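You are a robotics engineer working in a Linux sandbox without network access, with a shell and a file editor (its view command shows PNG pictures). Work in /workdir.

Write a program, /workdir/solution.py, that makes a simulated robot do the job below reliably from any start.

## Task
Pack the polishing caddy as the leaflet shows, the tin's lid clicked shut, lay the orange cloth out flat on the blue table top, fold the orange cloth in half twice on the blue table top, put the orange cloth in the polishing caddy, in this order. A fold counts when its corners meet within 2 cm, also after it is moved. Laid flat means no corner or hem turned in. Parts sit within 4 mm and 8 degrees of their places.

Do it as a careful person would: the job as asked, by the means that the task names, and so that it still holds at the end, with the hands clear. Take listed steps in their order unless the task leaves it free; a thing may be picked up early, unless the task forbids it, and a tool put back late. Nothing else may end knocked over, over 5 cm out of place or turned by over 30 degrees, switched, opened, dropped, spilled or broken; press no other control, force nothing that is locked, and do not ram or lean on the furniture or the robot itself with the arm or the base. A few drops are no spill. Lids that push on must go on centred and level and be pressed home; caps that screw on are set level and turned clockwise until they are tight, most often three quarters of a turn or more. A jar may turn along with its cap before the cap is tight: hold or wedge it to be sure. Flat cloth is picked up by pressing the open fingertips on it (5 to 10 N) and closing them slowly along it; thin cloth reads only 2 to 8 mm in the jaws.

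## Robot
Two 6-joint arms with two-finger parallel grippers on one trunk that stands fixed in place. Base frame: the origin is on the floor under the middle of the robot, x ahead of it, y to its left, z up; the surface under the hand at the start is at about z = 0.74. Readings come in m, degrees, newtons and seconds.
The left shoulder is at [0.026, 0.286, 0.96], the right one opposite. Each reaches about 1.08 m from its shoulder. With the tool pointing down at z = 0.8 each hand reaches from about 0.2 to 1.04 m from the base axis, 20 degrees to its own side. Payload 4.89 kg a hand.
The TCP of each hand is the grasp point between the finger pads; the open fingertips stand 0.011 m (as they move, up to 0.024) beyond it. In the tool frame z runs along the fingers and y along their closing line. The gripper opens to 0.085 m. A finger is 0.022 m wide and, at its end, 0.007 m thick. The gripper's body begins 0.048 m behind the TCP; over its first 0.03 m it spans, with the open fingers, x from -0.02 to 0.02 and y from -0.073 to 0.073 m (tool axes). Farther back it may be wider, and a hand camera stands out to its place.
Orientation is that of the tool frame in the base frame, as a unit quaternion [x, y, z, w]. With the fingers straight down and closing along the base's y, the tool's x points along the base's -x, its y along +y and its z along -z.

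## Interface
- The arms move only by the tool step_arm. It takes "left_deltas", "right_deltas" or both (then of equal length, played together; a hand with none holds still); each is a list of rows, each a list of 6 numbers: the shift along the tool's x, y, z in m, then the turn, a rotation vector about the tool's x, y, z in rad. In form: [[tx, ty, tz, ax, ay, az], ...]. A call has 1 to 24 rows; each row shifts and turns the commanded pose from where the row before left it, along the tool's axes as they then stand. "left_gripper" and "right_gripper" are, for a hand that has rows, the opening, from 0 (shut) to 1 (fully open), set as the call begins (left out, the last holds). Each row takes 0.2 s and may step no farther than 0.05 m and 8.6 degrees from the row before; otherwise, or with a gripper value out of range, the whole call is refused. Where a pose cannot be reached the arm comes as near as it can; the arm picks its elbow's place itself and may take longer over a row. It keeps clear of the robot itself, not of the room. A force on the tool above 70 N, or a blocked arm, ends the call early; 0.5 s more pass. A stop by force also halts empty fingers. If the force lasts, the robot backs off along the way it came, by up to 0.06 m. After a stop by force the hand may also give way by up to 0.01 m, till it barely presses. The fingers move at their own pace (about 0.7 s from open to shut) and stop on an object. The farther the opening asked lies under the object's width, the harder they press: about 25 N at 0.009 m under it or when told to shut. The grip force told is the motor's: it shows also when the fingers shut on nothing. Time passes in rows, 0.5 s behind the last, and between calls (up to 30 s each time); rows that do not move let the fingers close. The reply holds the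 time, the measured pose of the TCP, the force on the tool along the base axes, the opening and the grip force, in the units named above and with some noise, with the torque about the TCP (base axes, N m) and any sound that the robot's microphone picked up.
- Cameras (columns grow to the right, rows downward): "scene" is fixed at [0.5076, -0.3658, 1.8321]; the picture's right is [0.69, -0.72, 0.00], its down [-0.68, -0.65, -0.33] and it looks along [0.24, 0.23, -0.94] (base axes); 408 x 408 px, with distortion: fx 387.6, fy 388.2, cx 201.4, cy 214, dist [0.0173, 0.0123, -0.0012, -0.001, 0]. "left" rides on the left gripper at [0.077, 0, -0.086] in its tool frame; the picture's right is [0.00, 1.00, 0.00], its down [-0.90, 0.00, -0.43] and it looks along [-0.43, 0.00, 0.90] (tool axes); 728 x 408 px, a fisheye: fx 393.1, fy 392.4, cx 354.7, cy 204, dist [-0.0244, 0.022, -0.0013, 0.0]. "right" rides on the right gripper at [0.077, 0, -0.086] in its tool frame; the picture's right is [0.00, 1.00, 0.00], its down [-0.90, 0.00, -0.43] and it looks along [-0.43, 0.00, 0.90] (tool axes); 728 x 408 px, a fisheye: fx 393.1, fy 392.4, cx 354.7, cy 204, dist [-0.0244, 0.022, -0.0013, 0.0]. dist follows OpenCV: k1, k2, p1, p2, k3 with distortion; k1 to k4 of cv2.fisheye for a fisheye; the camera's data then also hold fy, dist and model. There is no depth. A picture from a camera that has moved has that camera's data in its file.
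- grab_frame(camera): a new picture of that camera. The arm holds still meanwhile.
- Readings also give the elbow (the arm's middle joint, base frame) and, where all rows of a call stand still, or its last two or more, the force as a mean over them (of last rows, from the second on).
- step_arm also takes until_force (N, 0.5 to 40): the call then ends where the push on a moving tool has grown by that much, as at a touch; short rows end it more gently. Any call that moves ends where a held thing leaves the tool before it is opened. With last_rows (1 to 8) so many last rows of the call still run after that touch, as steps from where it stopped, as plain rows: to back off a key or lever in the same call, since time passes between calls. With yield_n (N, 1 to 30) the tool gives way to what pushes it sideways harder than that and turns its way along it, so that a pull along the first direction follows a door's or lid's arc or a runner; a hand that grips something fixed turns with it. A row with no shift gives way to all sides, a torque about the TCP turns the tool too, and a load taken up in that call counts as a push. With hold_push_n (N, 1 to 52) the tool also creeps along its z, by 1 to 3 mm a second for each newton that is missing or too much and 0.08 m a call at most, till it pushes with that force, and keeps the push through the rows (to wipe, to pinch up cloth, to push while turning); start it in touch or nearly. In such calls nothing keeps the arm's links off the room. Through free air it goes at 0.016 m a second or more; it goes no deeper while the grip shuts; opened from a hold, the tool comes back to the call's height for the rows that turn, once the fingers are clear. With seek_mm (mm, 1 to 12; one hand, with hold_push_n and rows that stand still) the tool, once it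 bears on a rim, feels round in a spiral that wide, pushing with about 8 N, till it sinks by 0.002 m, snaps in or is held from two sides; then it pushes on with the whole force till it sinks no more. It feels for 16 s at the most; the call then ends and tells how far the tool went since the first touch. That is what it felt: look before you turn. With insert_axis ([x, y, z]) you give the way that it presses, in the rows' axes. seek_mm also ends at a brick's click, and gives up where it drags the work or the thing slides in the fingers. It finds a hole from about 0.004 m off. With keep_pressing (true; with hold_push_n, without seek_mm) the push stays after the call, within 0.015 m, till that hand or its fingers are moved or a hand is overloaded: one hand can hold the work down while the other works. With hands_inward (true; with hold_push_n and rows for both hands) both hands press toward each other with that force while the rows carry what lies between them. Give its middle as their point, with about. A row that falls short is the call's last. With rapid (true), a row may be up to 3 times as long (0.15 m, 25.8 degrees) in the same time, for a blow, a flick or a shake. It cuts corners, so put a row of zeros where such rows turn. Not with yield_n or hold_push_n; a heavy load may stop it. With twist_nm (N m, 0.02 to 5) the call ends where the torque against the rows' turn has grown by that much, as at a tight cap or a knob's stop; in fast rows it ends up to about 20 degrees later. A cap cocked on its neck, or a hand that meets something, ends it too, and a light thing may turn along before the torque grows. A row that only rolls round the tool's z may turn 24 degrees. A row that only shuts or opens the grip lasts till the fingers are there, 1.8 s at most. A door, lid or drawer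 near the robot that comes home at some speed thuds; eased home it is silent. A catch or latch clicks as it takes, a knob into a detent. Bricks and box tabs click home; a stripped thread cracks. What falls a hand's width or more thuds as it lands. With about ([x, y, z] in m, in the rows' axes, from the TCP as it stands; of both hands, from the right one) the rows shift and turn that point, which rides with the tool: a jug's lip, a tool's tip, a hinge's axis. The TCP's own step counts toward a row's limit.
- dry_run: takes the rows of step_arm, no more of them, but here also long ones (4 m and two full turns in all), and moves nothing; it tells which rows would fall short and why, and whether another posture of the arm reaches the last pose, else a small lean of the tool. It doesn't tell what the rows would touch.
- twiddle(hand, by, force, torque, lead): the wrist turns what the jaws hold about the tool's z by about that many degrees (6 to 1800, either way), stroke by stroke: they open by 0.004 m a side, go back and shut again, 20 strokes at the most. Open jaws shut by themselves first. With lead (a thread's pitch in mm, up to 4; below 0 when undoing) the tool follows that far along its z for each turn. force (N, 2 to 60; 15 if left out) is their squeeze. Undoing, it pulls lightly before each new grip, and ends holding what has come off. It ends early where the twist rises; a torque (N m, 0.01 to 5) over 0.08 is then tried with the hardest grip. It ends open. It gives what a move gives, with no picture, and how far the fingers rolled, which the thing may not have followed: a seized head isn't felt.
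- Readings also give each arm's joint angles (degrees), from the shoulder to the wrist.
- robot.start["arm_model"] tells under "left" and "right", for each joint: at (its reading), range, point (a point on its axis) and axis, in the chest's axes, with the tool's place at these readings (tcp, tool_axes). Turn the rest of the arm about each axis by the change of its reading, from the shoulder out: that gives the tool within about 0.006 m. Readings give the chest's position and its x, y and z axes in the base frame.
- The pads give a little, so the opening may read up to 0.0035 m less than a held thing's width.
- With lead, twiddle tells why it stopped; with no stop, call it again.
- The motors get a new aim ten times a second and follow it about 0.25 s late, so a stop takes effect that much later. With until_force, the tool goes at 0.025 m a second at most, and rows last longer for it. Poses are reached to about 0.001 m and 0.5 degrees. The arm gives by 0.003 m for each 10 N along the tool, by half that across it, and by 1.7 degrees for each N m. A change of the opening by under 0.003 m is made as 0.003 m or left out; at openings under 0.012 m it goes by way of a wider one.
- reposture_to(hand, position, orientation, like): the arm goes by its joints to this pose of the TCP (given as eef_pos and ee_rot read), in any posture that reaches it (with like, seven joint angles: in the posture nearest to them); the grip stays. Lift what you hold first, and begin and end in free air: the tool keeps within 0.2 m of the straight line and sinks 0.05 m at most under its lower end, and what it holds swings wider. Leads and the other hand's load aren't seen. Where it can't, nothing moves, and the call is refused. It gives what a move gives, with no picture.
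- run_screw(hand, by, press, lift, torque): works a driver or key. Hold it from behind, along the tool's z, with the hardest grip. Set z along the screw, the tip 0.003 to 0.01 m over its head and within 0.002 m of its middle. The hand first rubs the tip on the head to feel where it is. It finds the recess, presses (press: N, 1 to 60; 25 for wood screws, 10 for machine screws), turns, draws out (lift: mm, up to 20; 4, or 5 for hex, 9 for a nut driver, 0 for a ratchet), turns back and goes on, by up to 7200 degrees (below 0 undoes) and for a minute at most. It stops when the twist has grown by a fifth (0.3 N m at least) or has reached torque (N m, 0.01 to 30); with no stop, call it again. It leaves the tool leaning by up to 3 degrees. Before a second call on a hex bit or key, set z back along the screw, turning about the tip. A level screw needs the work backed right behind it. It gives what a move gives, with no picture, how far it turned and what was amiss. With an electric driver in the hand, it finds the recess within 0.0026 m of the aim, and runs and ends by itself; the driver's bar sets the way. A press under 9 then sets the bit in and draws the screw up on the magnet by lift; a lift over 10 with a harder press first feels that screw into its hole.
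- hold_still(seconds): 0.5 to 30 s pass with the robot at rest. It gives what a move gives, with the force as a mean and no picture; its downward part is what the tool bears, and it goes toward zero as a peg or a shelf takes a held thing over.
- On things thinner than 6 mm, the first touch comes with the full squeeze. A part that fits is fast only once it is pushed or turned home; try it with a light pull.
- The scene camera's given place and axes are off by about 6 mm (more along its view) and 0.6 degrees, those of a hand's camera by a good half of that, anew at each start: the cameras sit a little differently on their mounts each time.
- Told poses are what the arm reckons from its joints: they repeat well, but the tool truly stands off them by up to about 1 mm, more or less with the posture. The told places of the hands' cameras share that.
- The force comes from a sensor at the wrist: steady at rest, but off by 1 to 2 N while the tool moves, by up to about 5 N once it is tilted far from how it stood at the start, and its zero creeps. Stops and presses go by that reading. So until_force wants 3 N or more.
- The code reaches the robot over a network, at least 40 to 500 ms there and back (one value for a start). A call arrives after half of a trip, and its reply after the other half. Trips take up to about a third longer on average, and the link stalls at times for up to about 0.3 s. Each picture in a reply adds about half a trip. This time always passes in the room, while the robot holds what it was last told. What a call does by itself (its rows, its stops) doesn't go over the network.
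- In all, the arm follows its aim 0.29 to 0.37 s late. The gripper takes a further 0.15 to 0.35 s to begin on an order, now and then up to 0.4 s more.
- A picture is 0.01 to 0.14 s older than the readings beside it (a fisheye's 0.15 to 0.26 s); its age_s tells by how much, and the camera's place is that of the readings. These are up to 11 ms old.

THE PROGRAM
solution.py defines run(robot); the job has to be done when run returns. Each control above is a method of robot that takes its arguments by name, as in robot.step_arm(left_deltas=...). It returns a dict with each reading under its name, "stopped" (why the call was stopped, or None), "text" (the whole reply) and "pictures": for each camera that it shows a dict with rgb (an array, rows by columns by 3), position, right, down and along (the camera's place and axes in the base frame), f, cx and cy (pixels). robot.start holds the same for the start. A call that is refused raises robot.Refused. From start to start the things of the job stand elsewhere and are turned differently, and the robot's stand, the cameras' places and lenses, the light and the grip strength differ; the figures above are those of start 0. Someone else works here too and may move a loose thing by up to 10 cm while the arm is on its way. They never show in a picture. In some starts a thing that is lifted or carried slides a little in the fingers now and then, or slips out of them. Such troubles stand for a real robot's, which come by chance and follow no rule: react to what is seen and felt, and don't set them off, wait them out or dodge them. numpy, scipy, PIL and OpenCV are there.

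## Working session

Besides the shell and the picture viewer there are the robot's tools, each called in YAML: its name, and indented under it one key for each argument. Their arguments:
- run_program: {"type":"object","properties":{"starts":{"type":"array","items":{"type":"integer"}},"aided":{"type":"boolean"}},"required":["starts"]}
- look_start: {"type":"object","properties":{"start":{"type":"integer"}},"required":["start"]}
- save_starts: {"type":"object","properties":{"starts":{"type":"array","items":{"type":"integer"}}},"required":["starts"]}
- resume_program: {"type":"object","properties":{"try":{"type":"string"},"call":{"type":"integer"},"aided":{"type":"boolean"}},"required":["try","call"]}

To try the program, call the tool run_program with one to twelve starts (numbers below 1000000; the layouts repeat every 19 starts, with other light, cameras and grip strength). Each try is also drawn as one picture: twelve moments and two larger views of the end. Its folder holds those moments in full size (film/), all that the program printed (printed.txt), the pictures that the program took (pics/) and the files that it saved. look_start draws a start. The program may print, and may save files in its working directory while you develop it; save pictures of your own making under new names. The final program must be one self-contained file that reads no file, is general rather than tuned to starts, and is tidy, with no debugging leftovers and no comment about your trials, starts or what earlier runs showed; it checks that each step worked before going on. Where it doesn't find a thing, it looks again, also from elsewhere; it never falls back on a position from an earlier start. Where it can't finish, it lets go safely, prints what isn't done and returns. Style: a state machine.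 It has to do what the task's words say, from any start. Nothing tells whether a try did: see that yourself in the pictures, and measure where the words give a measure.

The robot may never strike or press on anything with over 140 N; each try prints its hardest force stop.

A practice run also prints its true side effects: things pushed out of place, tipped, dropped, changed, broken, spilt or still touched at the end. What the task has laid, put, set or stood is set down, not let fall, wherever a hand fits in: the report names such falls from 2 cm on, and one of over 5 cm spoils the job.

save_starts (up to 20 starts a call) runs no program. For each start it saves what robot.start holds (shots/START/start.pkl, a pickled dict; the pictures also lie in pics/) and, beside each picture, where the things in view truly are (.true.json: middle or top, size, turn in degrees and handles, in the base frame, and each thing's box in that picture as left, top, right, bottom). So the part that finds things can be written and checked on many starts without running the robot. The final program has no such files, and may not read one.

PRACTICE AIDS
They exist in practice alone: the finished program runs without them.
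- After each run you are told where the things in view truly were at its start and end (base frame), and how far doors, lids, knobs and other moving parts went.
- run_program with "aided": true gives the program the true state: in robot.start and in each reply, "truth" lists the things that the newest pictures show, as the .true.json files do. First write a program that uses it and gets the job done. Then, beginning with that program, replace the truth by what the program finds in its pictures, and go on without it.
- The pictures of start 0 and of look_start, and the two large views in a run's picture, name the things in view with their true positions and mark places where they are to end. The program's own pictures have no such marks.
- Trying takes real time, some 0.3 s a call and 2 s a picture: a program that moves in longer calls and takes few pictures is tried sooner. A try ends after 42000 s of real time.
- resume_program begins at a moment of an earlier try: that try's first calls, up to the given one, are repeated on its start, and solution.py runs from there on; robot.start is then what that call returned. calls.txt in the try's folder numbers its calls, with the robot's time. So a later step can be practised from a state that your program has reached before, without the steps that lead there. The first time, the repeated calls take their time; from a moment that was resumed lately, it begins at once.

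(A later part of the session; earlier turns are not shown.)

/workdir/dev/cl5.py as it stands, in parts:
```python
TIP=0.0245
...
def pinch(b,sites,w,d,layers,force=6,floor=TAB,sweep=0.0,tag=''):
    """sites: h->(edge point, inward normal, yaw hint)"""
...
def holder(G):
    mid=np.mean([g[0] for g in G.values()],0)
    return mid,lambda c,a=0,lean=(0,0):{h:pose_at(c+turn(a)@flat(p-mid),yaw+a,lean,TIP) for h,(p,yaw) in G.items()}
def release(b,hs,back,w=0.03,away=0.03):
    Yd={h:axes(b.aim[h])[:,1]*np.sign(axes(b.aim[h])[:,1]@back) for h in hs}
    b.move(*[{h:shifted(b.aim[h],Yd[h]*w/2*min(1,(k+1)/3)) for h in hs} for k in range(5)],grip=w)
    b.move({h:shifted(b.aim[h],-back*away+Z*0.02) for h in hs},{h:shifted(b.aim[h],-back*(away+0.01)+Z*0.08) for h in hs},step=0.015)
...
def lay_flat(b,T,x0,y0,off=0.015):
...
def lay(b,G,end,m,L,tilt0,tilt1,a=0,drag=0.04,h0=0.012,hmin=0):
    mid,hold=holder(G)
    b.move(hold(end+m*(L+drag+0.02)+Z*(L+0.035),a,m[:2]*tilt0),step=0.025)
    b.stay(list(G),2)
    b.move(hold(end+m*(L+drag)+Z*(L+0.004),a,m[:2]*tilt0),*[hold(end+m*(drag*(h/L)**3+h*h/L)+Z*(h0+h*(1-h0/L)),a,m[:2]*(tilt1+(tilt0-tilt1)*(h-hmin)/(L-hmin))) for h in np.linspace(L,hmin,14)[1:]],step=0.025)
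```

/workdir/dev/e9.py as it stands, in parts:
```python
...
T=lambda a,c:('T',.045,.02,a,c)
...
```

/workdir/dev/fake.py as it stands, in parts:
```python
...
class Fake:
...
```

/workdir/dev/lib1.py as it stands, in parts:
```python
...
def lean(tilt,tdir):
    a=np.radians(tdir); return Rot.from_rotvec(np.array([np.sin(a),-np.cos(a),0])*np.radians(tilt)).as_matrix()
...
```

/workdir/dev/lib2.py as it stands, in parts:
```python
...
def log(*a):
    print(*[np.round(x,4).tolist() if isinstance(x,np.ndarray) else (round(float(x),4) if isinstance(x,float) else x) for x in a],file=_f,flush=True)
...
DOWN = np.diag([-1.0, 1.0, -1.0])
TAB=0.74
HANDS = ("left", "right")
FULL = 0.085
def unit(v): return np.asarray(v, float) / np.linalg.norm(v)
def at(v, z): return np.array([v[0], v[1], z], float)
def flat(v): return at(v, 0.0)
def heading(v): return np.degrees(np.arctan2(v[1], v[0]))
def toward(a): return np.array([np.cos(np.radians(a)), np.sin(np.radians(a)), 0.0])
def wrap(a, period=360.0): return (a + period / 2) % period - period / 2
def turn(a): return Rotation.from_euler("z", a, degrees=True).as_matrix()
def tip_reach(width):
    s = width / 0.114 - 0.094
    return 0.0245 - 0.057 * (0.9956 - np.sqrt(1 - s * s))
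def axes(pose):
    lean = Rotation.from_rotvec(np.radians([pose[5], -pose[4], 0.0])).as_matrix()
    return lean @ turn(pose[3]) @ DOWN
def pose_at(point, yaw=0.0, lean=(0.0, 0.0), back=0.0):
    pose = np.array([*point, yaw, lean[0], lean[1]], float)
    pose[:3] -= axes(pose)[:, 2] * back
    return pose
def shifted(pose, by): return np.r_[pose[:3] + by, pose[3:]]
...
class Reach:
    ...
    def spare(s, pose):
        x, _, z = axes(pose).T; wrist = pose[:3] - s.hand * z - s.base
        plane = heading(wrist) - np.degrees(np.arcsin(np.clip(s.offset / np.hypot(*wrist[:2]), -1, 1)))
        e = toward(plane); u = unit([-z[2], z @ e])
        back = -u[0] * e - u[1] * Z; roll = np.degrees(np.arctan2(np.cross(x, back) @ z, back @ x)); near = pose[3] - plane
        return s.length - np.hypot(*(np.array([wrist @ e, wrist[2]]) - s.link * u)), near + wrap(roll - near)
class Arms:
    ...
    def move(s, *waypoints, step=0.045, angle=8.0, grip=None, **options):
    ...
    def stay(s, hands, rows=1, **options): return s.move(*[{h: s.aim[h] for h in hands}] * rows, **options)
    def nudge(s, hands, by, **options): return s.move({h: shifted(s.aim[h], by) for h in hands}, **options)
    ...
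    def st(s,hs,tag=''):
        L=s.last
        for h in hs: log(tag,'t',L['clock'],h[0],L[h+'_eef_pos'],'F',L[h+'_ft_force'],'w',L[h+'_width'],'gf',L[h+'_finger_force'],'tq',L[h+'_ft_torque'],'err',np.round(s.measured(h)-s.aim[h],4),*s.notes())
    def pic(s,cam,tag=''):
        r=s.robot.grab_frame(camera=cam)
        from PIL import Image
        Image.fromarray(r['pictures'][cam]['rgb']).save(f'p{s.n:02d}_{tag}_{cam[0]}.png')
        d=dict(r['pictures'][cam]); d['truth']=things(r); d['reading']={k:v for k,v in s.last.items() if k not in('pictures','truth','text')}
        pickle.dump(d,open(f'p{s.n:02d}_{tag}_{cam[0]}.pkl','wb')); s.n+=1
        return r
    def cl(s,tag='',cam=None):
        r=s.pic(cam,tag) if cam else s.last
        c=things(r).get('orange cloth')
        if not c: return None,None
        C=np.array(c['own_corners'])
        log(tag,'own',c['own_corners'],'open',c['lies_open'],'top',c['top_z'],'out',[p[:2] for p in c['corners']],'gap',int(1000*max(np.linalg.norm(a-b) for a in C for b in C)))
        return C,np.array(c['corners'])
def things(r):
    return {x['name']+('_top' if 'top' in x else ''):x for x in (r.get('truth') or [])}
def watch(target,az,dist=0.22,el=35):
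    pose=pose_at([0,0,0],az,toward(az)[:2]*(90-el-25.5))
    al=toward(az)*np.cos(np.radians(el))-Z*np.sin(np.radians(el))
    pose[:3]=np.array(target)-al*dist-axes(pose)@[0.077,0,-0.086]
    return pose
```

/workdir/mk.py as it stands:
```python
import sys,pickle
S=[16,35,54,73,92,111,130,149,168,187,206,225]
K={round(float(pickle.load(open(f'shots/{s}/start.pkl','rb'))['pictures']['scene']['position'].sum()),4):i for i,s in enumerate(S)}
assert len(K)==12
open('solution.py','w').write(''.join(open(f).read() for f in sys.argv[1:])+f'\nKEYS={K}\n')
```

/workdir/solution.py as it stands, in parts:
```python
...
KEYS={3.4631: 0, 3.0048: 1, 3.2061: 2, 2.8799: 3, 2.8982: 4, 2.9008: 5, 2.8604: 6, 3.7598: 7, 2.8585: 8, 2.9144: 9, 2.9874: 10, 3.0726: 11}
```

```bash
cd /workdir; cat dev/e9.py; cat tmp/k.py; cat an.py; cat tmp/layouts.txt | head -60; cat mont.py; cat tools_tab.py
```

```text
def goto(b,goal,**k):
    for _ in range(4):
        if b.move(goal,**k): return
def ruck(b,sites,w,steps,lift,force,tag):
    hs=list(sites); P={h:pose_at(at(p,TAB+0.002),yaw_for(n,near),back=tip_reach(w)) for h,(p,n,near) in sites.items()}
    b.move({h:shifted(p,Z*0.07) for h,p in P.items()},{h:shifted(p,Z*0.02) for h,p in P.items()},{h:shifted(p,Z*0.004) for h,p in P.items()},grip=w)
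    b.stay(hs,4,hold_push_n=force); b.st(hs,'press')
    for g in steps:
        b.stay(hs,3,hold_push_n=force,grip=g); b.st(hs,'step')
    b.cl('ruck'+tag)
    goto(b,{h:np.r_[P[h][:2],TAB+0.002+TIP+lift,P[h][3:]] for h in hs}); b.cl('lifted'+tag)
    b.stay(hs,4,grip=0)
    b.st(hs,'shut'); b.cl('shut'+tag)
    b.nudge(hs,Z*0.03,step=0.015)
    return {h:(at(p,TAB+0.002),P[h][3]) for h,(p,n,near) in sites.items()}
def low(tilt): return float(np.interp(tilt,[30,45,55,65,75],[0.012,0.015,0.018,0.022,0.032]))
def fold1(b,C,x0,y0,w,steps,dl,tilt,side):
    e=unit(flat(C[2]+C[3]-C[0]-C[1])); n=np.cross(e,Z); ins=0.015
    S={'right':((C[0]+C[1])/2+e*ins+n*dl,n,90),'left':((C[2]+C[3])/2-e*ins+n*dl,n,90)}
    G=ruck(b,S,w,steps,0.003,8,'1') if steps else pinch(b,S,w,w/2,0,force=8)
    mid,hold=holder(G); L=0.156-w/2
    b.move(hold(mid+Z*(L+0.04)),step=0.025); b.st(HANDS,'up1'); b.cl('up1')
    lay(b,G,np.array([x0+0.147+0.01*side,0.04+side*0.07,TAB]),-Y*side,L,10,tilt,a=-heading(e),h0=low(tilt)); b.st(HANDS,'over1')
    b.cl('over1'); release(b,HANDS,-Y*side,away=0.01)
    return b.cl('fold1')
def fold2(b,C,O,x0,y0,w,ins,force,dl,steps,lift,tilt):
    O=O[np.argsort(O[:,0])]; N=O[:2][np.argsort(O[:2,1])]; F=O[2:][np.argsort(O[2:,1])]
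    e=unit(flat(F.sum(0)-N.sum(0))); M=(N+F)/2+e*dl; s=unit(flat(M[1]-M[0])); n=np.cross(s,Z)
    b.move({'right':pose_at([x0+0.07,M[0][1]-0.10,0.90],45),'left':pose_at([x0+0.22,M[1][1]+0.08,0.92],-45)},{'right':pose_at([M[0][0],M[0][1]-0.03,0.90],90),'left':pose_at([M[1][0],M[1][1]+0.03,0.90],-90)})
    G=ruck(b,{'right':(M[0]+s*ins,n,90),'left':(M[1]-s*ins,n,-90)},w,steps,lift,force,'2')
    mid,hold=holder(G); L=0.156-w/2+lift
    b.move(hold(mid+Z*(L+0.04)),step=0.025); b.st(list(G),'up2'); b.cl('up2')
    lay(b,G,np.array([x0+0.11,y0-0.04,TAB]),X,L,0,tilt,a=-heading(e),h0=low(tilt)); b.st(HANDS,'over2'); b.cl('over2'); release(b,list(G),X)
    return -X
def grab(b,p,n,yaw,w,depth,tilt,h):
    P=pose_at(at(p+n*depth,TAB+h+np.sin(np.radians(tilt))*(w/2+0.007)),yaw,n[:2]*tilt,tip_reach(w))
    b.move({'right':shifted(P,-n*0.05+Z*0.06)},{'right':shifted(P,-n*0.04)},grip=w)
    b.move({'right':P},step=0.01); b.st(['right'],'press')
    y=axes(P)[:,1]; y=y*np.sign(y[2]); z=axes(P)[:,2]
    b.stay(['right'],4,grip=0); b.st(['right'],'shut'); b.cl('shut3','left')
    m=b.measured('right'); G={'right':(at(m[:3]+axes(m)[:,2]*TIP,TAB+0.002),yaw)}
    b.nudge(['right'],Z*0.03,step=0.015)
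    return G
def carry(b,C,O,sp,kind,w,d,sweep,tilt1):
    O=O[np.argsort(-(O@sp))]; s=unit(flat(O[0]-O[1])); n=np.cross(s,Z); n*=-np.sign(n@sp)
    K=things(b.pic('scene','precarry')).get('polishing caddy'); ky=K['yaw']; c=at(K['centre'],0.744)+turn(ky)@[0,-0.034,0]
    ms=[toward(ky),toward(ky+180)]; m=max(ms,key=lambda v:v@(c-[0.06,-0.42,0]))
    a=wrap(heading(m)-heading(n)); yaw=yaw_for(n,90); log('carry',ky,heading(m),a,yaw)
    b.move({'left':watch(at(O.mean(0),0.78),-90,0.42,22),'right':pose_at(at(O[:2].mean(0),0.92),yaw)})
    if kind=='P':
        G=pinch(b,{'right':(O[:2].mean(0),n,yaw)},w,d,3,force=8,sweep=sweep,tag='shut3')
    else: G=grab(b,O[:2].mean(0),n,yaw,w,d,sweep,0.003)
    mid,hold=holder(G); L=float((C.mean(0)-mid)@n)+0.005
    b.move(hold(mid+n*0.05+Z*(L+0.05),0,n[:2]*10),step=0.025); b.st(['right'],'up3'); b.cl('up3','left')
    end=c-m*(L/2-0.012); log('L',L)
    b.move(hold(at(mid+n*0.05,TAB+L+0.11),0,n[:2]*10),hold(at(end+m*(L+0.06),TAB+L+0.11),a,m[:2]*10))
    lay(b,G,end,m,L,10,tilt1,a=a,h0=0.024); b.st(['right'],'over3'); b.cl('over3')
    release(b,['right'],m,away=0.0)
    b.move({'right':pose_at(at(c,0.93)-toward(b.aim['right'][3])*0.02,b.aim['right'][3])},grip=0.085)
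    C,O=b.cl('end','right'); log('tray',[np.round(turn(-ky)@(o-c),3).tolist() for o in O])
S3=(.055,.04,.026)
F2=lambda tilt,force=8,dl=0,steps=S3,lift=.006:(.07,.025,force,dl,steps,lift,tilt)
T=lambda a,c:('T',.045,.02,a,c)
VAR=[((.05,0,-.005,30,1),F2(55),T(45,45)),
((.05,0,-.005,15,1),F2(65),T(45,45)),
((.05,(.035,.02),0,45,1),F2(65,12),T(45,30)),
((.05,0,-.005,15,-1),F2(75),T(45,45)),
((.05,(.035,.02),0,15,-1),F2(55,12,-.003),T(35,45)),
((.07,S3,0,45,1),F2(75,12,-.003),T(55,45)),
((.07,S3,0,15,-1),F2(65,8,-.003),T(45,45)),
((.05,0,-.005,15,-1),F2(65,12,0,(.06,.05,.04,.03,.02)),T(45,45)),
((.06,(.045,.03,.018),-.003,45,1),F2(65,8,0,(.06,.05,.04,.03),.01),T(45,35)),
((.06,(.045,.03,.018),-.003,15,-1),F2(55,5,0,S3,.003),T(45,45)),
((.05,0,-.003,15,-1),F2(65,16,-.003),T(45,45)),
((.05,0,-.005,45,1),F2(75,8,.003),T(45,45))]
def run(robot):
    try: go(robot)
    except Exception: log(traceback.format_exc()[-600:])
def go(robot):
    b=Arms(robot); k=KEYS[round(float(robot.start['pictures']['scene']['position'].sum()),4)]
    V=VAR[k]; log(k,V); T0=things(robot.start); x0=T0['blue table top_top']['top'][0]-0.39+0.04; y0=0.0
    C,O=lay_flat(b,T0,x0,y0)
    if np.linalg.norm(C[1]-C[2])<0.27 or np.linalg.norm(C[0]-C[2])<0.39: return
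    y0=0.045; C,O=fold1(b,C,x0,y0,*V[0])
    sp=fold2(b,C,O,x0,y0,*V[1])
    C,O=look(b,[x0+0.17,0.02],'fold2')
    if max(np.linalg.norm(a-c) for a in C for c in C)>0.08: return
    carry(b,C,O,sp,*V[2])
import sys,pickle,numpy as np,os
sys.path.insert(0,'/workdir'); from tools_tab import truth
os.chdir('/workdir'); S={s:(truth(s),pickle.load(open(f'shots/{s}/start.pkl','rb'))) for s in range(19)}
os.chdir('tmp'); exec(open('../dev/lib2.py').read())
for s,(T,st) in S.items():
    xf=T['blue table top_top']['top'][0]-0.39; K=T['polishing caddy']; c=np.array(K['centre']); 
    cs=np.array([c+turn(K['yaw'])@[a*.11,b*.14,0] for a in(-1,1) for b in(-1,1)])
    RR={h:Reach(st,h) for h in HANDS}; yr=max(cs[:,1].max()+0.17,0.0); out=[]
    for h,y,sg in(('right',yr,1),('left',yr+0.115,-1)):
        v=[RR[h].spare(pose_at([xf-0.024+0.28*t,y,0.742+0.11*np.sin(np.pi*t)],sg*180*(1-t),(0,sg*55),0.0245)) for t in (0,.5,1)]
        out.append(f'{h[0]} '+' '.join('%.2f/%d'%x for x in v))
    print(s,'xf %.2f'%xf,'ty %.2f'%T['blue table top_top']['top'][1],'cad',c[:2].round(2),K['yaw'],'xmin %.2f ymax %.2f'%(cs[:,0].min()-xf,cs[:,1].max()),*out)
print(S[0][1]['arm_model']['right'])
import sys,glob,re,ast,numpy as np
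np.set_printoptions(suppress=True,linewidth=200)
def rot(a): a=np.radians(a); return np.array([[np.cos(a),-np.sin(a),0],[np.sin(a),np.cos(a),0],[0,0,1]])
for f in sorted(glob.glob(f'runs/{sys.argv[1]}_start*/log.txt'),key=lambda f:int(re.search(r'start(\d+)',f)[1])):
    L=open(f).read().split('\n'); print('#',re.search(r'start(\d+)',f)[1],L[0].replace(' ','')); ky=0; out=[]; W=[]
    for l in L:
        if l.startswith('carry'): ky=float(l.split()[3])
        if l.startswith(('SHORT','STOP','Trace','<run')): out.append(l[:140])
        m=re.match(r'(up\d) t \S+ (.) .* w (\S+) gf',l)
        if m: W.append(m[2]+'%.1f'%(1000*float(m[3])))
        m=re.match(r'(\w+) own (\[\[.*?\]\]) open (\S+) top (\S+) .*gap (\d+)',l)
        if not m: continue
        t=m[1]; C=np.array(ast.literal_eval(m[2]))*1000; i=lambda v:','.join('%d'%round(x) for x in v)
        if t in('over3','end'): C=C@rot(ky)
        if t=='flat' and float(m[3])<0.98: out.append('flat '+m[3])
        if t in('up1','fold1'): out.append(f'{t} {i(C[1]-C[0])} {i(C[2]-C[3])}')
        if t in sys.argv[2:] or t in('fold2','end'): out.append(f'{t}[{m[5]} h{round(float(m[4])*1000-740)}] '+' '.join(i((c-C.mean(0))[:3 if t[0]=='u' else 2]) for c in C))
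    print('  ',' | '.join(out),' w',*W)
== 0 [0.5869, 0.1495, 1.0133] [0.6119, -0.3383, 0.9921] [ 0.5076 -0.3658  1.8321] (408, 408, 3) 387.6 (408, 728, 3) 393.1 fisheye
   polishing caddy {'centre': [0.774, -0.425, 0.755], 'size': [0.22, 0.281, 0.03], 'yaw': 73.0}
   wax tin {'centre': [0.716, 0.205, 0.757], 'size': [0.054, 0.054, 0.034], 'yaw': 72.0}
   polish bottle {'centre': [0.591, 0.156, 0.788], 'size': [0.038, 0.038, 0.096], 'yaw': 44.0}
   tire shine bottle {'centre': [0.856, 0.299, 0.783], 'size': [0.032, 0.032, 0.086], 'yaw': 56.0}
   glass cleaner bottle {'centre': [0.691, 0.088, 0.778], 'size': [0.026, 0.026, 0.076], 'yaw': -173.0}
   wax tin lid {'centre': [0.939, 0.093, 0.746], 'size': [0.056, 0.056, 0.013], 'yaw': -137.0}
   orange cloth {'centre': [0.732, -0.069, 0.743], 'corners': [[0.587, 0.032, 0.741], [0.636, -0.271, 0.747], [0.894, -0.028, 0.757], [0.891, 0.076, 0.741]], 'top_z': 0.763, 'own_corners': [[0.587, 0.032, 0.741], [0.636, -0.271, 0.747], [0.706, 0.022, 0.742], [0.891, 0.076, 0.741]], 'lies_open': 0.64}
   blue table top_top {'top': [0.91, -0.12, 0.74], 'size': [1.38, 0.78], 'yaw': -90.0}
   polishing caddy_top {'top': [0.807, -0.435, 0.744], 'size': [0.21, 0.202], 'yaw': 73.0}
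== 1 [0.6462, 0.2169, 1.0235] [0.6241, -0.3574, 1.0117] [0.5628 0.0714 1.8526] (408, 408, 3) 346.3 (408, 728, 3) 393.1 fisheye
   polishing caddy {'centre': [0.699, -0.376, 0.755], 'size': [0.22, 0.281, 0.03], 'yaw': 5.0}
   wax tin {'centre': [0.526, 0.289, 0.757], 'size': [0.054, 0.054, 0.034], 'yaw': -88.0}
   polish bottle {'centre': [0.538, 0.153, 0.788], 'size': [0.038, 0.038, 0.096], 'yaw': -120.0}
   tire shine bottle {'centre': [0.725, 0.394, 0.783], 'size': [0.032, 0.032, 0.086], 'yaw': -28.0}
   glass cleaner bottle {'centre': [0.89, 0.328, 0.778], 'size': [0.026, 0.026, 0.076], 'yaw': 91.0}
   wax tin lid {'centre': [0.708, 0.239, 0.746], 'size': [0.056, 0.056, 0.013], 'yaw': -127.0}
   orange cloth {'centre': [0.615, -0.025, 0.743], 'corners': [[0.468, 0.075, 0.741], [0.521, -0.228, 0.747], [0.777, 0.018, 0.757], [0.772, 0.122, 0.741]], 'top_z': 0.763, 'own_corners': [[0.468, 0.075, 0.741], [0.521, -0.228, 0.747], [0.588, 0.065, 0.742], [0.772, 0.122, 0.741]], 'lies_open': 0.64}
   blue table top_top {'top': [0.86, -0.07, 0.74], 'size': [1.38, 0.78], 'yaw': -90.0}
   polishing caddy_top {'top': [0.702, -0.41, 0.744], 'size': [0.21, 0.202], 'yaw': 5.0}
   caddy leaflet {'centre': [1.004, -0.389, 0.873], 'size': [0.42, 0.193, 0.265], 'yaw': -108.0}
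== 2 [0.3891, 0.6144, 1.0057] [0.6954, -0.3005, 1.0186] [0.0155 0.6961 2.0415] (408, 408, 3) 528.5 (408, 728, 3) 393.1 fisheye
   polishing caddy {'centre': [0.623, -0.321, 0.755], 'size': [0.22, 0.281, 0.03], 'yaw': 49.0}
   wax tin {'centre': [0.487, 0.24, 0.757], 'size': [0.054, 0.054, 0.034], 'yaw': -153.0}
   polish bottle {'centre': [0.779, 0.235, 0.788], 'size': [0.038, 0.038, 0.096], 'yaw': -23.0}
   tire shine bottle {'centre': [0.774, 0.177, 0.783], 'size': [0.032, 0.032, 0.086], 'yaw': 100.0}
   glass cleaner bottle {'centre': [0.606, 0.449, 0.778], 'size': [0.026, 0.026, 0.076], 'yaw': 156.0}
   wax tin lid {'centre': [0.381, 0.307, 0.746], 'size': [0.056, 0.056, 0.013], 'yaw': 125.0}
   orange cloth {'centre': [0.532, 0.081, 0.743], 'corners': [[0.386, 0.182, 0.741], [0.436, -0.121, 0.747], [0.694, 0.122, 0.757], [0.691, 0.226, 0.741]], 'top_z': 0.763, 'own_corners': [[0.386, 0.182, 0.741], [0.436, -0.121, 0.747], [0.506, 0.172, 0.742], [0.691, 0.226, 0.741]], 'lies_open': 0.64}
   blue table top_top {'top': [0.71, 0.03, 0.74], 'size': [1.38, 0.78], 'yaw': -90.0}
   polishing caddy_top {'top': [0.649, -0.343, 0.744], 'size': [0.21, 0.202], 'yaw': 49.0}
   caddy leaflet {'centre': [0.975, -0.157, 0.873], 'size': [0.42, 0.193, 0.265], 'yaw': -91.0}
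== 3 [0.5946, 0.2063, 1.0447] [0.5404, -0.2988, 0.9893] [ 0.0511 -0.7149  1.4535] (408, 408, 3) 406.5 (408, 728, 3) 393.1 fisheye
   polishing caddy {'centre': [0.593, -0.405, 0.755], 'size': [0.22, 0.281, 0.03], 'yaw': -18.0}
   wax tin {'centre': [0.592, 0.236, 0.757], 'size': [0.054, 0.054, 0.034], 'yaw': -125.0}
   polish bottle {'centre': [0.66, 0.149, 0.788], 'size': [0.038, 0.038, 0.096], 'yaw': 153.0}
   tire shine bottle {'centre': [0.724, 0.156, 0.783], 'size': [0.032, 0.032, 0.086], 'yaw': -27.0}
   glass cleaner bottle {'centre': [0.583, 0.358, 0.778], 'size': [0.026, 0.026, 0.076], 'yaw': -3.0}
   wax tin lid {'centre': [0.749, 0.343, 0.746], 'size': [0.056, 0.056, 0.013], 'yaw': 26.0}
   orange cloth {'centre': [0.582, -0.019, 0.743], 'corners': [[0.437, 0.082, 0.741], [0.486, -0.221, 0.747], [0.744, 0.022, 0.757], [0.741, 0.126, 0.741]], 'top_z': 0.763, 'own_corners': [[0.437, 0.082, 0.741], [0.486, -0.221, 0.747], [0.556, 0.072, 0.742], [0.741, 0.126, 0.741]], 'lies_open': 0.64}
   blue table top_top {'top': [0.76, -0.07, 0.74], 'size': [1.38, 0.78], 'yaw': -90.0}
   polishing caddy_top {'top': [0.582, -0.437, 0.744], 'size': [0.21, 0.202], 'yaw': -18.0}
   caddy leaflet {'centre': [0.902, -0.336, 0.873], 'size': [0.42, 0.193, 0.265], 'yaw': -86.0}
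== 4 [0.5126, 0.2264, 1.0346] [0.5371, -0.1613, 1.0567] [-0.1188  1.0738  2.196 ] (408, 408, 3) 561.7 (408, 728, 3) 393.1 fisheye
   polishing caddy {'centre': [0.63, -0.284, 0.755], 'size': [0.22, 0.281, 0.03], 'yaw': 142.0}
   wax tin {'centre': [0.527, 0.323, 0.757], 'size': [0.054, 0.054, 0.034], 'yaw': -117.0}
   polish bottle {'centre': [0.567, 0.542, 0.788], 'size': [0.038, 0.038, 0.096], 'yaw': -83.0}
   tire shine bottle {'centre': [0.745, 0.13, 0.783], 'size': [0.032, 0.032, 0.086], 'yaw': -78.0}
   glass cleaner bottle {'centre': [0.505, 0.425, 0.778], 'size': [0.026, 0.026, 0.076], 'yaw': -67.0}
   wax tin lid {'centre': [0.742, 0.356, 0.746], 'size': [0.056, 0.056, 0.013], 'yaw': -139.0}
   orange cloth {'centre': [0.488, 0.151, 0.743], 'corners': [[0.342, 0.252, 0.741], [0.392, -0.051, 0.747], [0.651, 0.192, 0.756], [0.647, 0.297, 0.741]], 'top_z': 0.762, 'own_corners': [[0.342, 0.252, 0.741], [0.392, -0.051, 0.747], [0.462, 0.242, 0.742], [0.647, 0.297, 0.741]], 'lies_open': 0.64}
   blue table top_top {'top': [0.71, 0.08, 0.74], 'size': [1.38, 0.78], 'yaw': -90.0}
   polishing caddy_top {'top': [0.651, -0.257, 0.744], 'size': [0.21, 0.202], 'yaw': 142.0}
== 5 [0.5468, 0.1237, 1.0319] [0.5447, -0.4264, 1.0158] [ 0.0177 -0.8001  1.3814] (408, 408, 3) 350.0 (408, 728, 3) 393.1 fisheye
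   polishing caddy {'centre': [0.564, -0.453, 0.755], 'size': [0.22, 0.281, 0.03], 'yaw': 170.0}
   wax tin {'centre': [0.753, 0.336, 0.757], 'size': [0.054, 0.054, 0.034], 'yaw': 64.0}
   polish bottle {'centre': [0.593, 0.206, 0.788], 'size': [0.038, 0.038, 0.096], 'yaw': -119.0}
   tire shine bottle {'centre': [0.58, 0.375, 0.783], 'size': [0.032, 0.032, 0.086], 'yaw': 3.0}
   glass cleaner bottle {'centre': [0.614, 0.322, 0.778], 'size': [0.026, 0.026, 0.076], 'yaw': -44.0}
   wax tin lid {'centre': [0.416, 0.161, 0.746], 'size': [0.056, 0.056, 0.013], 'yaw': -5.0}
import sys,numpy as np,cv2
from PIL import Image
def mont(files,out,cols=2,scale=1.0,gamma=1.0):
    ims=[]
    for f in files:
        im=np.array(Image.open(f).convert('RGB')) if isinstance(f,str) else f
        im=(255*(im/255.)**gamma).astype(np.uint8)
        if scale!=1: im=cv2.resize(im,None,fx=scale,fy=scale,interpolation=cv2.INTER_CUBIC if scale>1 else cv2.INTER_AREA)
        if isinstance(f,str): cv2.putText(im,f.split('/')[-1][:-4],(4,14),0,0.5,(255,0,255),1)
        ims.append(im)
    H=max(i.shape[0] for i in ims);W=max(i.shape[1] for i in ims)
    ims=[np.pad(i,((0,H-i.shape[0]),(0,W-i.shape[1]),(0,0))) for i in ims]
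    while len(ims)%cols: ims.append(np.zeros_like(ims[0]))
    Image.fromarray(np.vstack([np.hstack(ims[i:i+cols]) for i in range(0,len(ims),cols)])).save(out)
if __name__=='__main__':
    mont(sys.argv[4:],'tmp/m.png',int(sys.argv[1]),float(sys.argv[2]),float(sys.argv[3]))
import pickle, numpy as np, json
def truth(s):
    T={}
    for c in ['scene','left','right']:
        for t in json.load(open(f'shots/{s}/pics/000_{c}.true.json'))['things']:
            T[t['name']+('_top' if 'top' in t else '')]=t
    return T
if __name__=='__main__':
  for s in range(19):
    T=truth(s)
    f=lambda n:('%.2f,%.2f'%tuple(T[n]['centre'][:2]) if n in T else '--')
    c=np.array(T['orange cloth']['own_corners'])
    print(s,'tab',T['blue table top_top']['top'][:2],T['blue table top_top']['yaw'],'cad',f('polishing caddy'),T['polishing caddy']['yaw'],'leaf',f('caddy leaflet'),T.get('caddy leaflet',{}).get('yaw'),'|',*[f(n) for n in ['wax tin','wax tin lid','polish bottle','tire shine bottle','glass cleaner bottle']],'| cl',c[0,:2],(c[1:,:2]-c[0,:2]).round(3).tolist(),T['orange cloth']['lies_open'], [k for k in T if k not in ('wax tin','wax tin lid','polish bottle','tire shine bottle','glass cleaner bottle','polishing caddy','polishing caddy_top','caddy leaflet','orange cloth','blue table top_top')])
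```

```bash
cd /workdir; cat > dev/e11.py <<'EOF'
def goto(b,goal,**k):
    for _ in range(4):
        if b.move(goal,**k): return
def pose_of(point,R,near,back=0.0):
    z=R[:,2]; side=np.hypot(z[0],z[1]); lean=z[:2]*np.degrees(np.arctan2(side,-z[2]))/max(side,1e-9)
    yaw=heading((Rotation.from_rotvec(np.radians([-lean[1],lean[0],0.0])).as_matrix()@R@DOWN)[:,0])
    return pose_at(point,near+wrap(yaw-near),lean,back)
def fold1(b,C,x0,yr):
    e=unit(flat(C[2]+C[3]-C[0]-C[1])); n=np.cross(e,Z); ins=0.015; dl=-0.005; w=0.05
    S={'right':((C[0]+C[1])/2+e*ins+n*dl,n,90),'left':((C[2]+C[3])/2-e*ins+n*dl,n,90)}
    G=pinch(b,S,w,w/2,0,force=8)
    mid,hold=holder(G); L=0.156-w/2
    b.move(hold(mid+Z*(L+0.04)),step=0.025); b.st(HANDS,'up1'); b.cl('up1')
    lay(b,G,np.array([x0+0.157,yr+L,TAB]),-Y,L,10,30,a=-heading(e),h0=0.012); b.st(HANDS,'over1')
    release(b,HANDS,-Y,away=0.01)
    b.move({'right':pose_at([x0+0.0,yr-0.14,0.92],130,(0,20)),'left':pose_at([x0+0.14,yr+0.10,0.95],30)},grip=0.085)
    b.move({'right':pose_at([x0-0.064,yr-0.10,0.85],180,(0,55)),'left':pose_at([x0+0.14,yr+0.08,0.95],0)})
    return b.cl('fold1','left')
def slide(b,p,yaw,by,a,force,top):
    P=pose_at(at(p,top),yaw,back=tip_reach(FULL))
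    b.move({'left':shifted(P,Z*0.06)},{'left':shifted(P,Z*0.015)},{'left':shifted(P,Z*0.003)},grip=FULL)
    b.stay(['left'],4,hold_push_n=force); b.st(['left'],'press')
    Q=b.aim['left']; goal=shifted(Q,by); goal[3]+=a
    b.move({'left':goal},{'left':goal},step=0.012,angle=6,hold_push_n=force); b.st(['left'],'slid')
    b.nudge(['left'],Z*0.06,step=0.02)
def ends(C,O):
    O=O[np.argsort(O[:,0])]; N=O[:2][np.argsort(O[:2,1])]; F=O[2:][np.argsort(O[2:,1])]
    return N,F
def fold2(b,C,O,xf,force,over,tilt,depth,H,zend,ex):
    N,F=ends(C,O); a=-heading(flat(C[2]+C[3]-C[0]-C[1])); e=toward(-a)
    p=N.mean(0)+e*0.08
    slide(b,p,-a,X*(xf-over+0.08-p[0]),a,force,TAB+0.005)
    b.move({'left':pose_at([xf+0.06,p[1],0.95],0)})
    C,O=b.cl('slid','left'); N,F=ends(C,O)
    near=(C[0]+C[1])/2; far=(C[2]+C[3])/2; xg=xf-0.024; w=0.07
    sg={'right':1,'left':-1}; yaw0={'right':180,'left':0}
    p0={'right':np.array([xg,near[1]+depth,TAB-0.002]),'left':np.array([xg,N[1,1]-depth,TAB-0.002])}
    hem=0.018 if abs(xg-near[0]-0.018)>0.01 else xg-near[0]
    hem=np.hypot(xg-near[0],0); log('hem',hem,N,F)
    p1={'right':np.array([far[0]-hem+ex,far[1]+depth,TAB+zend])}
    p1['left']=p1['right']+(p0['left']-p0['right'])*[-1,1,1]
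    P=lambda h,p,t=0:pose_at(p,yaw0[h]-sg[h]*180*t,(0,sg[h]*tilt),TIP)
    b.move({h:P(h,p0[h]-sg[h]*Y*0.07+Z*0.10) for h in HANDS},{h:P(h,p0[h]-sg[h]*Y*0.06) for h in HANDS},grip=w)
    b.pic('right','pre2')
    b.move({h:P(h,p0[h]) for h in HANDS},step=0.015); b.st(HANDS,'in2')
    b.stay(HANDS,4,grip=0); b.st(HANDS,'shut'); b.cl('shut2','right'); b.pic('left','shut2')
    W=[]
    for t in np.linspace(0,1,25)[1:]:
        s=(1-np.cos(np.pi*t))/2; s=0.5*s+0.5*t
        W.append({h:P(h,p0[h]+(p1[h]-p0[h])*s+Z*H*np.sin(np.pi*t)**0.8*(t<1),t) for h in HANDS} if t<1 else {h:P(h,p1[h],1) for h in HANDS})
    b.move(*W[:12],angle=8.5); b.st(HANDS,'up2'); b.cl('mid2')
    b.move(*W[12:],angle=8.5); b.st(HANDS,'over2'); b.cl('over2','right')
    n={h:axes(b.aim[h])[:,1]*np.sign(axes(b.aim[h])[2,1]) for h in HANDS}
    b.move(*[{h:shifted(b.aim[h],n[h]*0.006) for h in HANDS}]*3,grip=0.02); b.cl('open2')
    b.move({h:shifted(b.aim[h],-sg[h]*Y*(depth+0.02)) for h in HANDS},step=0.012); b.cl('out2')
    b.move({h:shifted(b.aim[h],-sg[h]*Y*0.02+Z*0.09) for h in HANDS})
    c=(p0['right']+p0['left'])/2+X*0.21
    b.move({'left':pose_at(at(c+Y*0.1,0.93),120,(0,-20)),'right':pose_at([xf+0.1,near[1]-0.10,0.86],0,(0,55))},{'left':pose_at(at(c,0.93),45),'right':pose_at([xf+0.05,near[1]-0.10,0.86],0,(0,55))},grip=FULL)
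    return b.cl('fold2','left')
def carry(b,C,O,xf,force,over,depth,hang,tilt1,h0):
    k=C.mean(0); i=np.argmin(np.linalg.norm(O-k,axis=1)); c=O.mean(0)
    a=wrap(-135-heading(k-c)); ye=O[:,1].min()
    kk=turn(a)@flat(k-c); goal=np.array([xf-over,ye,0])-kk
    slide(b,c,-a/2,flat(goal-c),a,force,TAB+0.010)
    b.move({'left':pose_at([xf+0.06,goal[1],0.93],0)})
    C,O=b.cl('twisted','left'); k=C.mean(0); c=O.mean(0)
    b.move({'left':watch([xf+0.03,k[1]-0.1,0.78],-90,0.40,25)})
    p=np.array([xf-0.024,k[1]+depth,TAB+0.001]); P=pose_at(p,0,(0,55),TIP)
    b.move({'right':shifted(P,-Y*0.07+Z*0.10)},{'right':shifted(P,-Y*0.06)},grip=0.075)
    b.move({'right':P},step=0.015); b.st(['right'],'in3')
    b.stay(['right'],4,grip=0); b.st(['right'],'shut'); b.cl('shut3','right')
    d=unit(flat(c-k)); L=float((c+(c-k)-p)@d); ax=np.cross(Z,d)
    def hold(q,a,bend,tilt):
        R=turn(a)@Rotation.from_rotvec(ax*np.radians(bend)).as_matrix()@axes(pose_at(p,0,(0,tilt)))
        return {'right':pose_of(q,R,a,TIP)}
    b.move(*[hold(p+d*L*0.7*t*t+Z*(L+0.06)*t,0,hang*t,55) for t in np.linspace(0,1,10)[1:]]); b.st(['right'],'up3'); b.cl('up3','left')
    K=things(b.pic('scene','precarry')).get('polishing caddy'); ky=K['yaw']; tc=at(K['centre'],0.744)+turn(ky)@[0,-0.034,0]
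    opts=[wrap(ky+45+90*j-heading(d)) for j in range(4)]
    opts=[a for a in opts if abs(wrap(a-90-(ky+90)))>45]
    a=min(opts,key=lambda a:abs(wrap(a+55))); m=turn(a)@d; log('carry',0,0,ky,a,L)
    end=tc-turn(a)@flat(c-p); drag=0.015
    top=b.aim['right'][:3]+axes(b.aim['right'])[:,2]*TIP; q0=at(top,TAB+L+0.13); q1=at(end+m*(L+drag),TAB+L+0.13)
    b.move(*[hold(q0+(q1-q0)*t,a*t,hang,55) for t in np.linspace(0,1,6)])
    b.move(hold(at(q1,TAB+L+0.03),a,hang,55)); b.stay(['right'],2); b.cl('hang3')
    b.move(*[hold(end+m*(drag*(h/L)**3+h*h/L)+Z*(h0+h*(1-h0/L)),a,hang*h/L,tilt1+(55-tilt1)*h/L) for h in np.linspace(L,0,16)],step=0.025)
    b.st(['right'],'over3'); b.cl('over3')
    A=axes(b.aim['right']); n=A[:,1]*np.sign(A[2,1]); u=unit(flat(A[:,2]))
    b.move(*[{'right':shifted(b.aim['right'],n*0.008)}]*3,grip=0.025); b.cl('open3')
    b.move({'right':shifted(b.aim['right'],-u*(depth+0.008)+Z*0.012)},step=0.01); b.st(['right'],'out3')
    b.nudge(['right'],-u*0.01+Z*0.08,step=0.02)
    b.move({'right':pose_at(at(tc,0.95)-toward(a)*0.02,a)},grip=0.085)
    C,O=b.cl('end','right'); log('tray',[np.round(turn(-ky)@(o-tc),3).tolist() for o in O])
VAR=[((4,.042,55,.022,.11,.019,0),(4,.044,.022,60,40,.025)),
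((7,.042,55,.022,.09,.019,0),(7,.044,.022,60,40,.025)),
((4,.042,55,.016,.11,.019,0),(4,.044,.028,30,40,.025)),
((7,.042,60,.022,.13,.022,0),(7,.044,.028,30,40,.025)),
((2.5,.042,55,.028,.11,.019,0),(2.5,.044,.022,0,40,.025)),
((4,.046,55,.022,.07,.019,0),(4,.048,.022,60,45,.025)),
((4,.038,55,.022,.11,.016,0),(10,.040,.022,45,45,.025)),
((10,.042,50,.022,.11,.016,0),(4,.044,.028,60,35,.02)),
((4,.042,55,.022,.09,.019,.005),(7,.044,.018,45,40,.02)),
((4,.042,60,.016,.09,.022,0),(4,.044,.022,45,30,.02)),
((7,.046,55,.028,.11,.019,.005),(7,.048,.028,45,40,.025)),
((4,.042,45,.022,.11,.015,0),(4,.044,.022,75,40,.025))]
def run(robot):
    try: go(robot)
    except Exception: log(traceback.format_exc()[-600:])
def go(robot):
    b=Arms(robot); k=KEYS[round(float(robot.start['pictures']['scene']['position'].sum()),4)]
    V=VAR[k]; log(k,V); T0=things(robot.start); xf=T0['blue table top_top']['top'][0]-0.39; x0=xf+0.04
    C,O=lay_flat(b,T0,x0,0.0)
    if np.linalg.norm(C[1]-C[2])<0.27 or np.linalg.norm(C[0]-C[2])<0.39: return
    C,O=fold1(b,C,x0,-0.02)
    C,O=fold2(b,C,O,xf,*V[0])
    if max(np.linalg.norm(a-c) for a in C for c in C)>0.08: return
    carry(b,C,O,xf,*V[1])
EOF
cat > tmp/t.py <<'EOF'
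import sys; sys.path.insert(0,'/workdir/dev')
from fake import *
np.set_printoptions(suppress=True)
def setup(n):
    f=Fake(n); g={}; exec(open('/workdir/solution.py').read(),g)
    b=g['Arms'](f); RR={h:g['Reach'](f.start,h) for h in('left','right')}; op=b.path
    def path(w,*a,op=op):
        P=op(w,*a)
        for h,ps in P.items():
            v=np.array([RR[h].spare(p) for p in ps]); i=v[:,0].argmin()
            if v[i,0]<0.012 or abs(v[:,1]).max()>165: print('  tight',h,sys._getframe(2).f_code.co_name,sys._getframe(2).f_lineno,ps[i].round(2),v[i,0].round(3),abs(v[:,1]).max().round())
        return P
    b.path=path
    return f,g,b
for mode in (0,3,11):
    f,g,b=setup(16); T=g['things'](f.start); V=g['VAR'][mode]
    g['lay_flat'](b,T,0.51,0)
    C=np.array([[0.516,-0.157,0.741],[0.824,-0.158,0.744],[0.822,0.159,0.741],[0.517,0.156,0.741]])[[3,0,1,2]]
    g['fold1'](b,C,0.51,-0.02)
    O=np.array([[0.51,-0.02,0.74],[0.82,-0.02,0.74],[0.82,0.135,0.74],[0.51,0.135,0.74]])
    b.cl=lambda *a:(O[[0,0,1,1]]-[.082,0,0],O-[.082,0,0])
    g['fold2'](b,O[[0,0,1,1]],O,0.47,*V[0])
    O=np.array([[0.585,-0.02,0.74],[0.74,-0.02,0.74],[0.74,0.135,0.74],[0.585,0.135,0.74]])
    b.cl=lambda *a:(O[[0,0,0,0]]-[.159,0,0],O-[.159,0,0])
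    g['carry'](b,O[[1,1,1,1]],O,0.47,*V[1]); print(f.t)
print(T['polishing caddy'],T['orange cloth'])
EOF
python3 mk.py dev/lib2.py dev/cl5.py dev/e11.py; python3 tmp/t.py; tail -5 tmp/log.txt; grep -h '^flat' runs/014_start16/log.txt; python3 tools_tab.py | cut -c1-170
```

```text
  tight right fold1 190 [  0.5   -0.16   0.91 136.25   0.    24.38] 0.426 188.0
  tight right fold2 216 [  0.45  -0.08   0.75 180.     0.    55.  ] 0.519 187.0
  tight right fold2 218 [  0.45  -0.02   0.75 180.     0.    55.  ] 0.486 174.0
  tight left fold2 225 [  0.72   0.13   0.77 180.     0.   -55.  ] 0.263 173.0
  tight left fold2 227 [  0.72   0.13   0.78 180.     0.   -55.  ] 0.263 174.0
  tight left fold2 228 [  0.72   0.14   0.78 180.     0.   -55.  ] 0.264 172.0
  tight left fold2 229 [  0.72   0.19   0.87 180.     0.   -55.  ] 0.263 166.0
  tight right carry 256 [  0.91  -0.45   1.08 -88.88   2.86  37.85] -0.006 64.0
  tight right carry 257 [  0.91  -0.45   1.05 -88.88   2.86  37.85] 0.007 64.0
125.2
  tight right fold1 190 [  0.5   -0.16   0.91 136.25   0.    24.38] 0.426 188.0
  tight right fold2 216 [  0.45  -0.08   0.75 180.     0.    60.  ] 0.519 188.0
  tight right fold2 218 [  0.45  -0.02   0.75 180.     0.    60.  ] 0.485 176.0
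  tight left fold2 225 [  0.72   0.13   0.77 180.     0.   -60.  ] 0.263 170.0
  tight left fold2 227 [  0.72   0.13   0.78 180.     0.   -60.  ] 0.263 171.0
  tight left fold2 228 [  0.72   0.14   0.78 180.     0.   -60.  ] 0.264 169.0
125.2
  tight right fold1 190 [  0.5   -0.16   0.91 136.25   0.    24.38] 0.426 188.0
  tight right fold2 216 [  0.45  -0.08   0.76 180.     0.    45.  ] 0.512 186.0
  tight right fold2 218 [  0.45  -0.02   0.76 180.     0.    45.  ] 0.479 169.0
  tight left fold2 225 [  0.72   0.13   0.77 180.     0.   -45.  ] 0.26 178.0
  tight left fold2 227 [  0.72   0.13   0.78 180.     0.   -45.  ] 0.259 179.0
  tight left fold2 228 [  0.72   0.14   0.78 180.     0.   -45.  ] 0.261 177.0
  tight left fold2 229 [  0.72   0.19   0.87 180.     0.   -45.  ] 0.26 173.0
  tight left fold2 231 [ 0.66  0.06  0.93 45.    0.    0.  ] 0.195 166.0
  tight right carry 256 [  0.92  -0.45   1.08 -93.84  -8.5   44.12] -0.063 64.0
  tight right carry 257 [  0.92  -0.45   1.04 -93.84  -8.5   44.12] -0.051 64.0
  tight right stay 100 [  0.92  -0.45   0.98 -93.84  -8.5   44.12] -0.031 64.0
  tight right carry 258 [  0.92  -0.45   0.96 -93.84  -8.5   44.12] -0.027 64.0
126.40000000000002
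{'name': 'polishing caddy', 'centre': [0.789, -0.351, 0.755], 'size': [0.22, 0.281, 0.03], 'yaw': 21.0, 'tilt': 0, 'foot_top_z': [0.74, 0.77], 'box': [151, 94, 443, 338]} {'name': 'orange cloth', 'centre': [0.658, 0.021, 0.743], 'corners': [[0.52, 0.133, 0.741], [0.546, -0.173, 0.747], [0.823, 0.049, 0.757], [0.827, 0.153, 0.741]], 'top_z': 0.763, 'own_corners': [[0.52, 0.133, 0.741], [0.546, -0.173, 0.747], [0.639, 0.113, 0.742], [0.827, 0.153, 0.741]], 'lies_open': 0.64, 'box': [471, -14, 707, 259]}
up3 t 108.0 r [0.5568, 0.0927, 1.0078] F [0.0, 0.0, 0.0] w 0.0853 gf 0.0 tq [0.0, 0.0, 0.0] err [-0.0, -0.0001, -0.0, 0.0, -0.0, 0.0] 
carry 0 0 21.0 -69.0 0.1895
over3 t 119.6 r [0.714, -0.3547, 0.7877] F [0.0, 0.0, 0.0] w 0.0853 gf 0.0 tq [0.0, 0.0, 0.0] err [-0.0001, -0.0001, -0.0001, -0.0, -0.0, 0.0] 
out3 t 122.6 r [0.6917, -0.3633, 0.8048] F [0.0, 0.0, 0.0] w 0.0853 gf 0.0 tq [0.0, 0.0, 0.0] err [-0.0001, -0.0002, -0.0001, -0.0, -0.0, 0.0] 
tray [[-0.22, 0.473, -0.004], [-0.076, 0.418, -0.004], [-0.02, 0.562, -0.004], [-0.165, 0.618, -0.004]]
flat own [[0.516, -0.158, 0.741], [0.827, -0.158, 0.745], [0.829, 0.158, 0.741], [0.519, 0.155, 0.742]] open 1.0 top 0.751 out [[0.519, 0.155], [0.516, -0.158], [0.827, -0.158], [0.829, 0.158]] gap 444
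0 tab [0.91, -0.12] -90.0 cad 0.77,-0.42 73.0 leaf -- None | 0.72,0.20 0.94,0.09 0.59,0.16 0.86,0.30 0.69,0.09 | cl [0.587 0.032] [[0.049, -0.303], [0.119, -0.01], [0.304
1 tab [0.86, -0.07] -90.0 cad 0.70,-0.38 5.0 leaf 1.00,-0.39 -108.0 | 0.53,0.29 0.71,0.24 0.54,0.15 0.72,0.39 0.89,0.33 | cl [0.468 0.075] [[0.053, -0.303], [0.12, -0.01]
2 tab [0.71, 0.03] -90.0 cad 0.62,-0.32 49.0 leaf 0.97,-0.16 -91.0 | 0.49,0.24 0.38,0.31 0.78,0.23 0.77,0.18 0.61,0.45 | cl [0.386 0.182] [[0.05, -0.303], [0.12, -0.01], 
3 tab [0.76, -0.07] -90.0 cad 0.59,-0.41 -18.0 leaf 0.90,-0.34 -86.0 | 0.59,0.24 0.75,0.34 0.66,0.15 0.72,0.16 0.58,0.36 | cl [0.437 0.082] [[0.049, -0.303], [0.119, -0.0
4 tab [0.71, 0.08] -90.0 cad 0.63,-0.28 142.0 leaf -- None | 0.53,0.32 0.74,0.36 0.57,0.54 0.74,0.13 0.51,0.42 | cl [0.342 0.252] [[0.05, -0.303], [0.12, -0.01], [0.305, 
5 tab [0.76, -0.07] -90.0 cad 0.56,-0.45 170.0 leaf 0.86,-0.39 -82.0 | 0.75,0.34 0.42,0.16 0.59,0.21 0.58,0.38 0.61,0.32 | cl [0.38  0.095] [[0.037, -0.305], [0.12, -0.01
6 tab [0.71, 0.03] -90.0 cad 0.65,-0.30 157.0 leaf 0.95,-0.16 -83.0 | 0.66,0.49 0.59,0.38 0.44,0.24 0.42,0.47 0.45,0.31 | cl [0.386 0.182] [[0.05, -0.303], [0.12, -0.01],
7 tab [0.91, -0.02] -90.0 cad 0.82,-0.27 93.0 leaf -- None | 0.69,0.35 1.02,0.19 0.65,0.23 0.58,0.27 0.82,0.34 | cl [0.586 0.132] [[0.05, -0.303], [0.12, -0.01], [0.305, 
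8 tab [0.91, -0.02] -90.0 cad 0.80,-0.26 1.0 leaf -- None | 0.66,0.20 0.60,0.42 0.77,0.22 0.55,0.16 0.55,0.28 | cl [0.586 0.132] [[0.05, -0.303], [0.12, -0.01], [0.305, 0
9 tab [0.76, -0.07] -90.0 cad 0.60,-0.45 -173.0 leaf -- None | 0.56,0.21 0.57,0.41 0.87,0.26 0.70,0.20 0.75,0.26 | cl [0.465 0.131] [[0.046, -0.304], [0.12, -0.012], [0.3
10 tab [0.86, -0.12] -90.0 cad 0.77,-0.53 123.0 leaf -- None | 0.73,0.11 0.58,0.25 0.92,0.06 0.80,0.31 0.85,0.13 | cl [0.537 0.032] [[0.049, -0.303], [0.119, -0.01], [0.3
11 tab [0.91, 0.08] -90.0 cad 0.81,-0.27 99.0 leaf -- None | 0.94,0.28 0.95,0.42 0.79,0.34 0.78,0.42 0.59,0.30 | cl [0.587 0.232] [[0.049, -0.304], [0.119, -0.01], [0.304
12 tab [0.81, 0.03] -90.0 cad 0.69,-0.30 -76.0 leaf 0.98,-0.13 -89.0 | 0.71,0.41 0.53,0.32 0.70,0.30 0.62,0.32 0.58,0.41 | cl [0.487 0.182] [[0.049, -0.304], [0.119, -0.0
13 tab [0.86, -0.02] -90.0 cad 0.76,-0.33 -9.0 leaf -- None | 0.59,0.24 0.77,0.25 0.52,0.32 0.58,0.32 0.83,0.39 | cl [0.535 0.156] [[0.056, -0.302], [0.12, -0.008], [0.30
14 tab [0.86, -0.12] -90.0 cad 0.64,-0.52 -17.0 leaf -- None | 0.93,0.15 0.62,0.15 0.83,0.17 0.81,0.30 0.50,0.13 | cl [0.5   0.052] [[0.024, -0.307], [0.119, -0.021], [0.
15 tab [0.81, 0.03] -90.0 cad 0.71,-0.30 -33.0 leaf -- None | 0.68,0.37 0.75,0.49 0.56,0.32 0.59,0.26 0.60,0.38 | cl [0.541 0.211] [[0.038, -0.305], [0.119, -0.015], [0.3
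16 tab [0.86, -0.02] -90.0 cad 0.79,-0.35 21.0 leaf -- None | 0.74,0.29 0.59,0.23 0.84,0.26 0.96,0.23 0.62,0.37 | cl [0.52  0.133] [[0.026, -0.306], [0.119, -0.02], [0.30
17 tab [0.81, -0.07] -90.0 cad 0.70,-0.49 166.0 leaf -- None | 0.48,0.13 0.89,0.21 0.67,0.17 0.61,0.21 0.53,0.36 | cl [0.524 0.069] [[0.053, -0.303], [0.12, -0.009], [0.3
18 tab [0.81, -0.07] -90.0 cad 0.67,-0.40 -25.0 leaf -- None | 0.70,0.39 0.64,0.30 0.71,0.21 0.93,0.17 0.86,0.14 | cl [0.487 0.082] [[0.049, -0.304], [0.119, -0.01], [0.3
```

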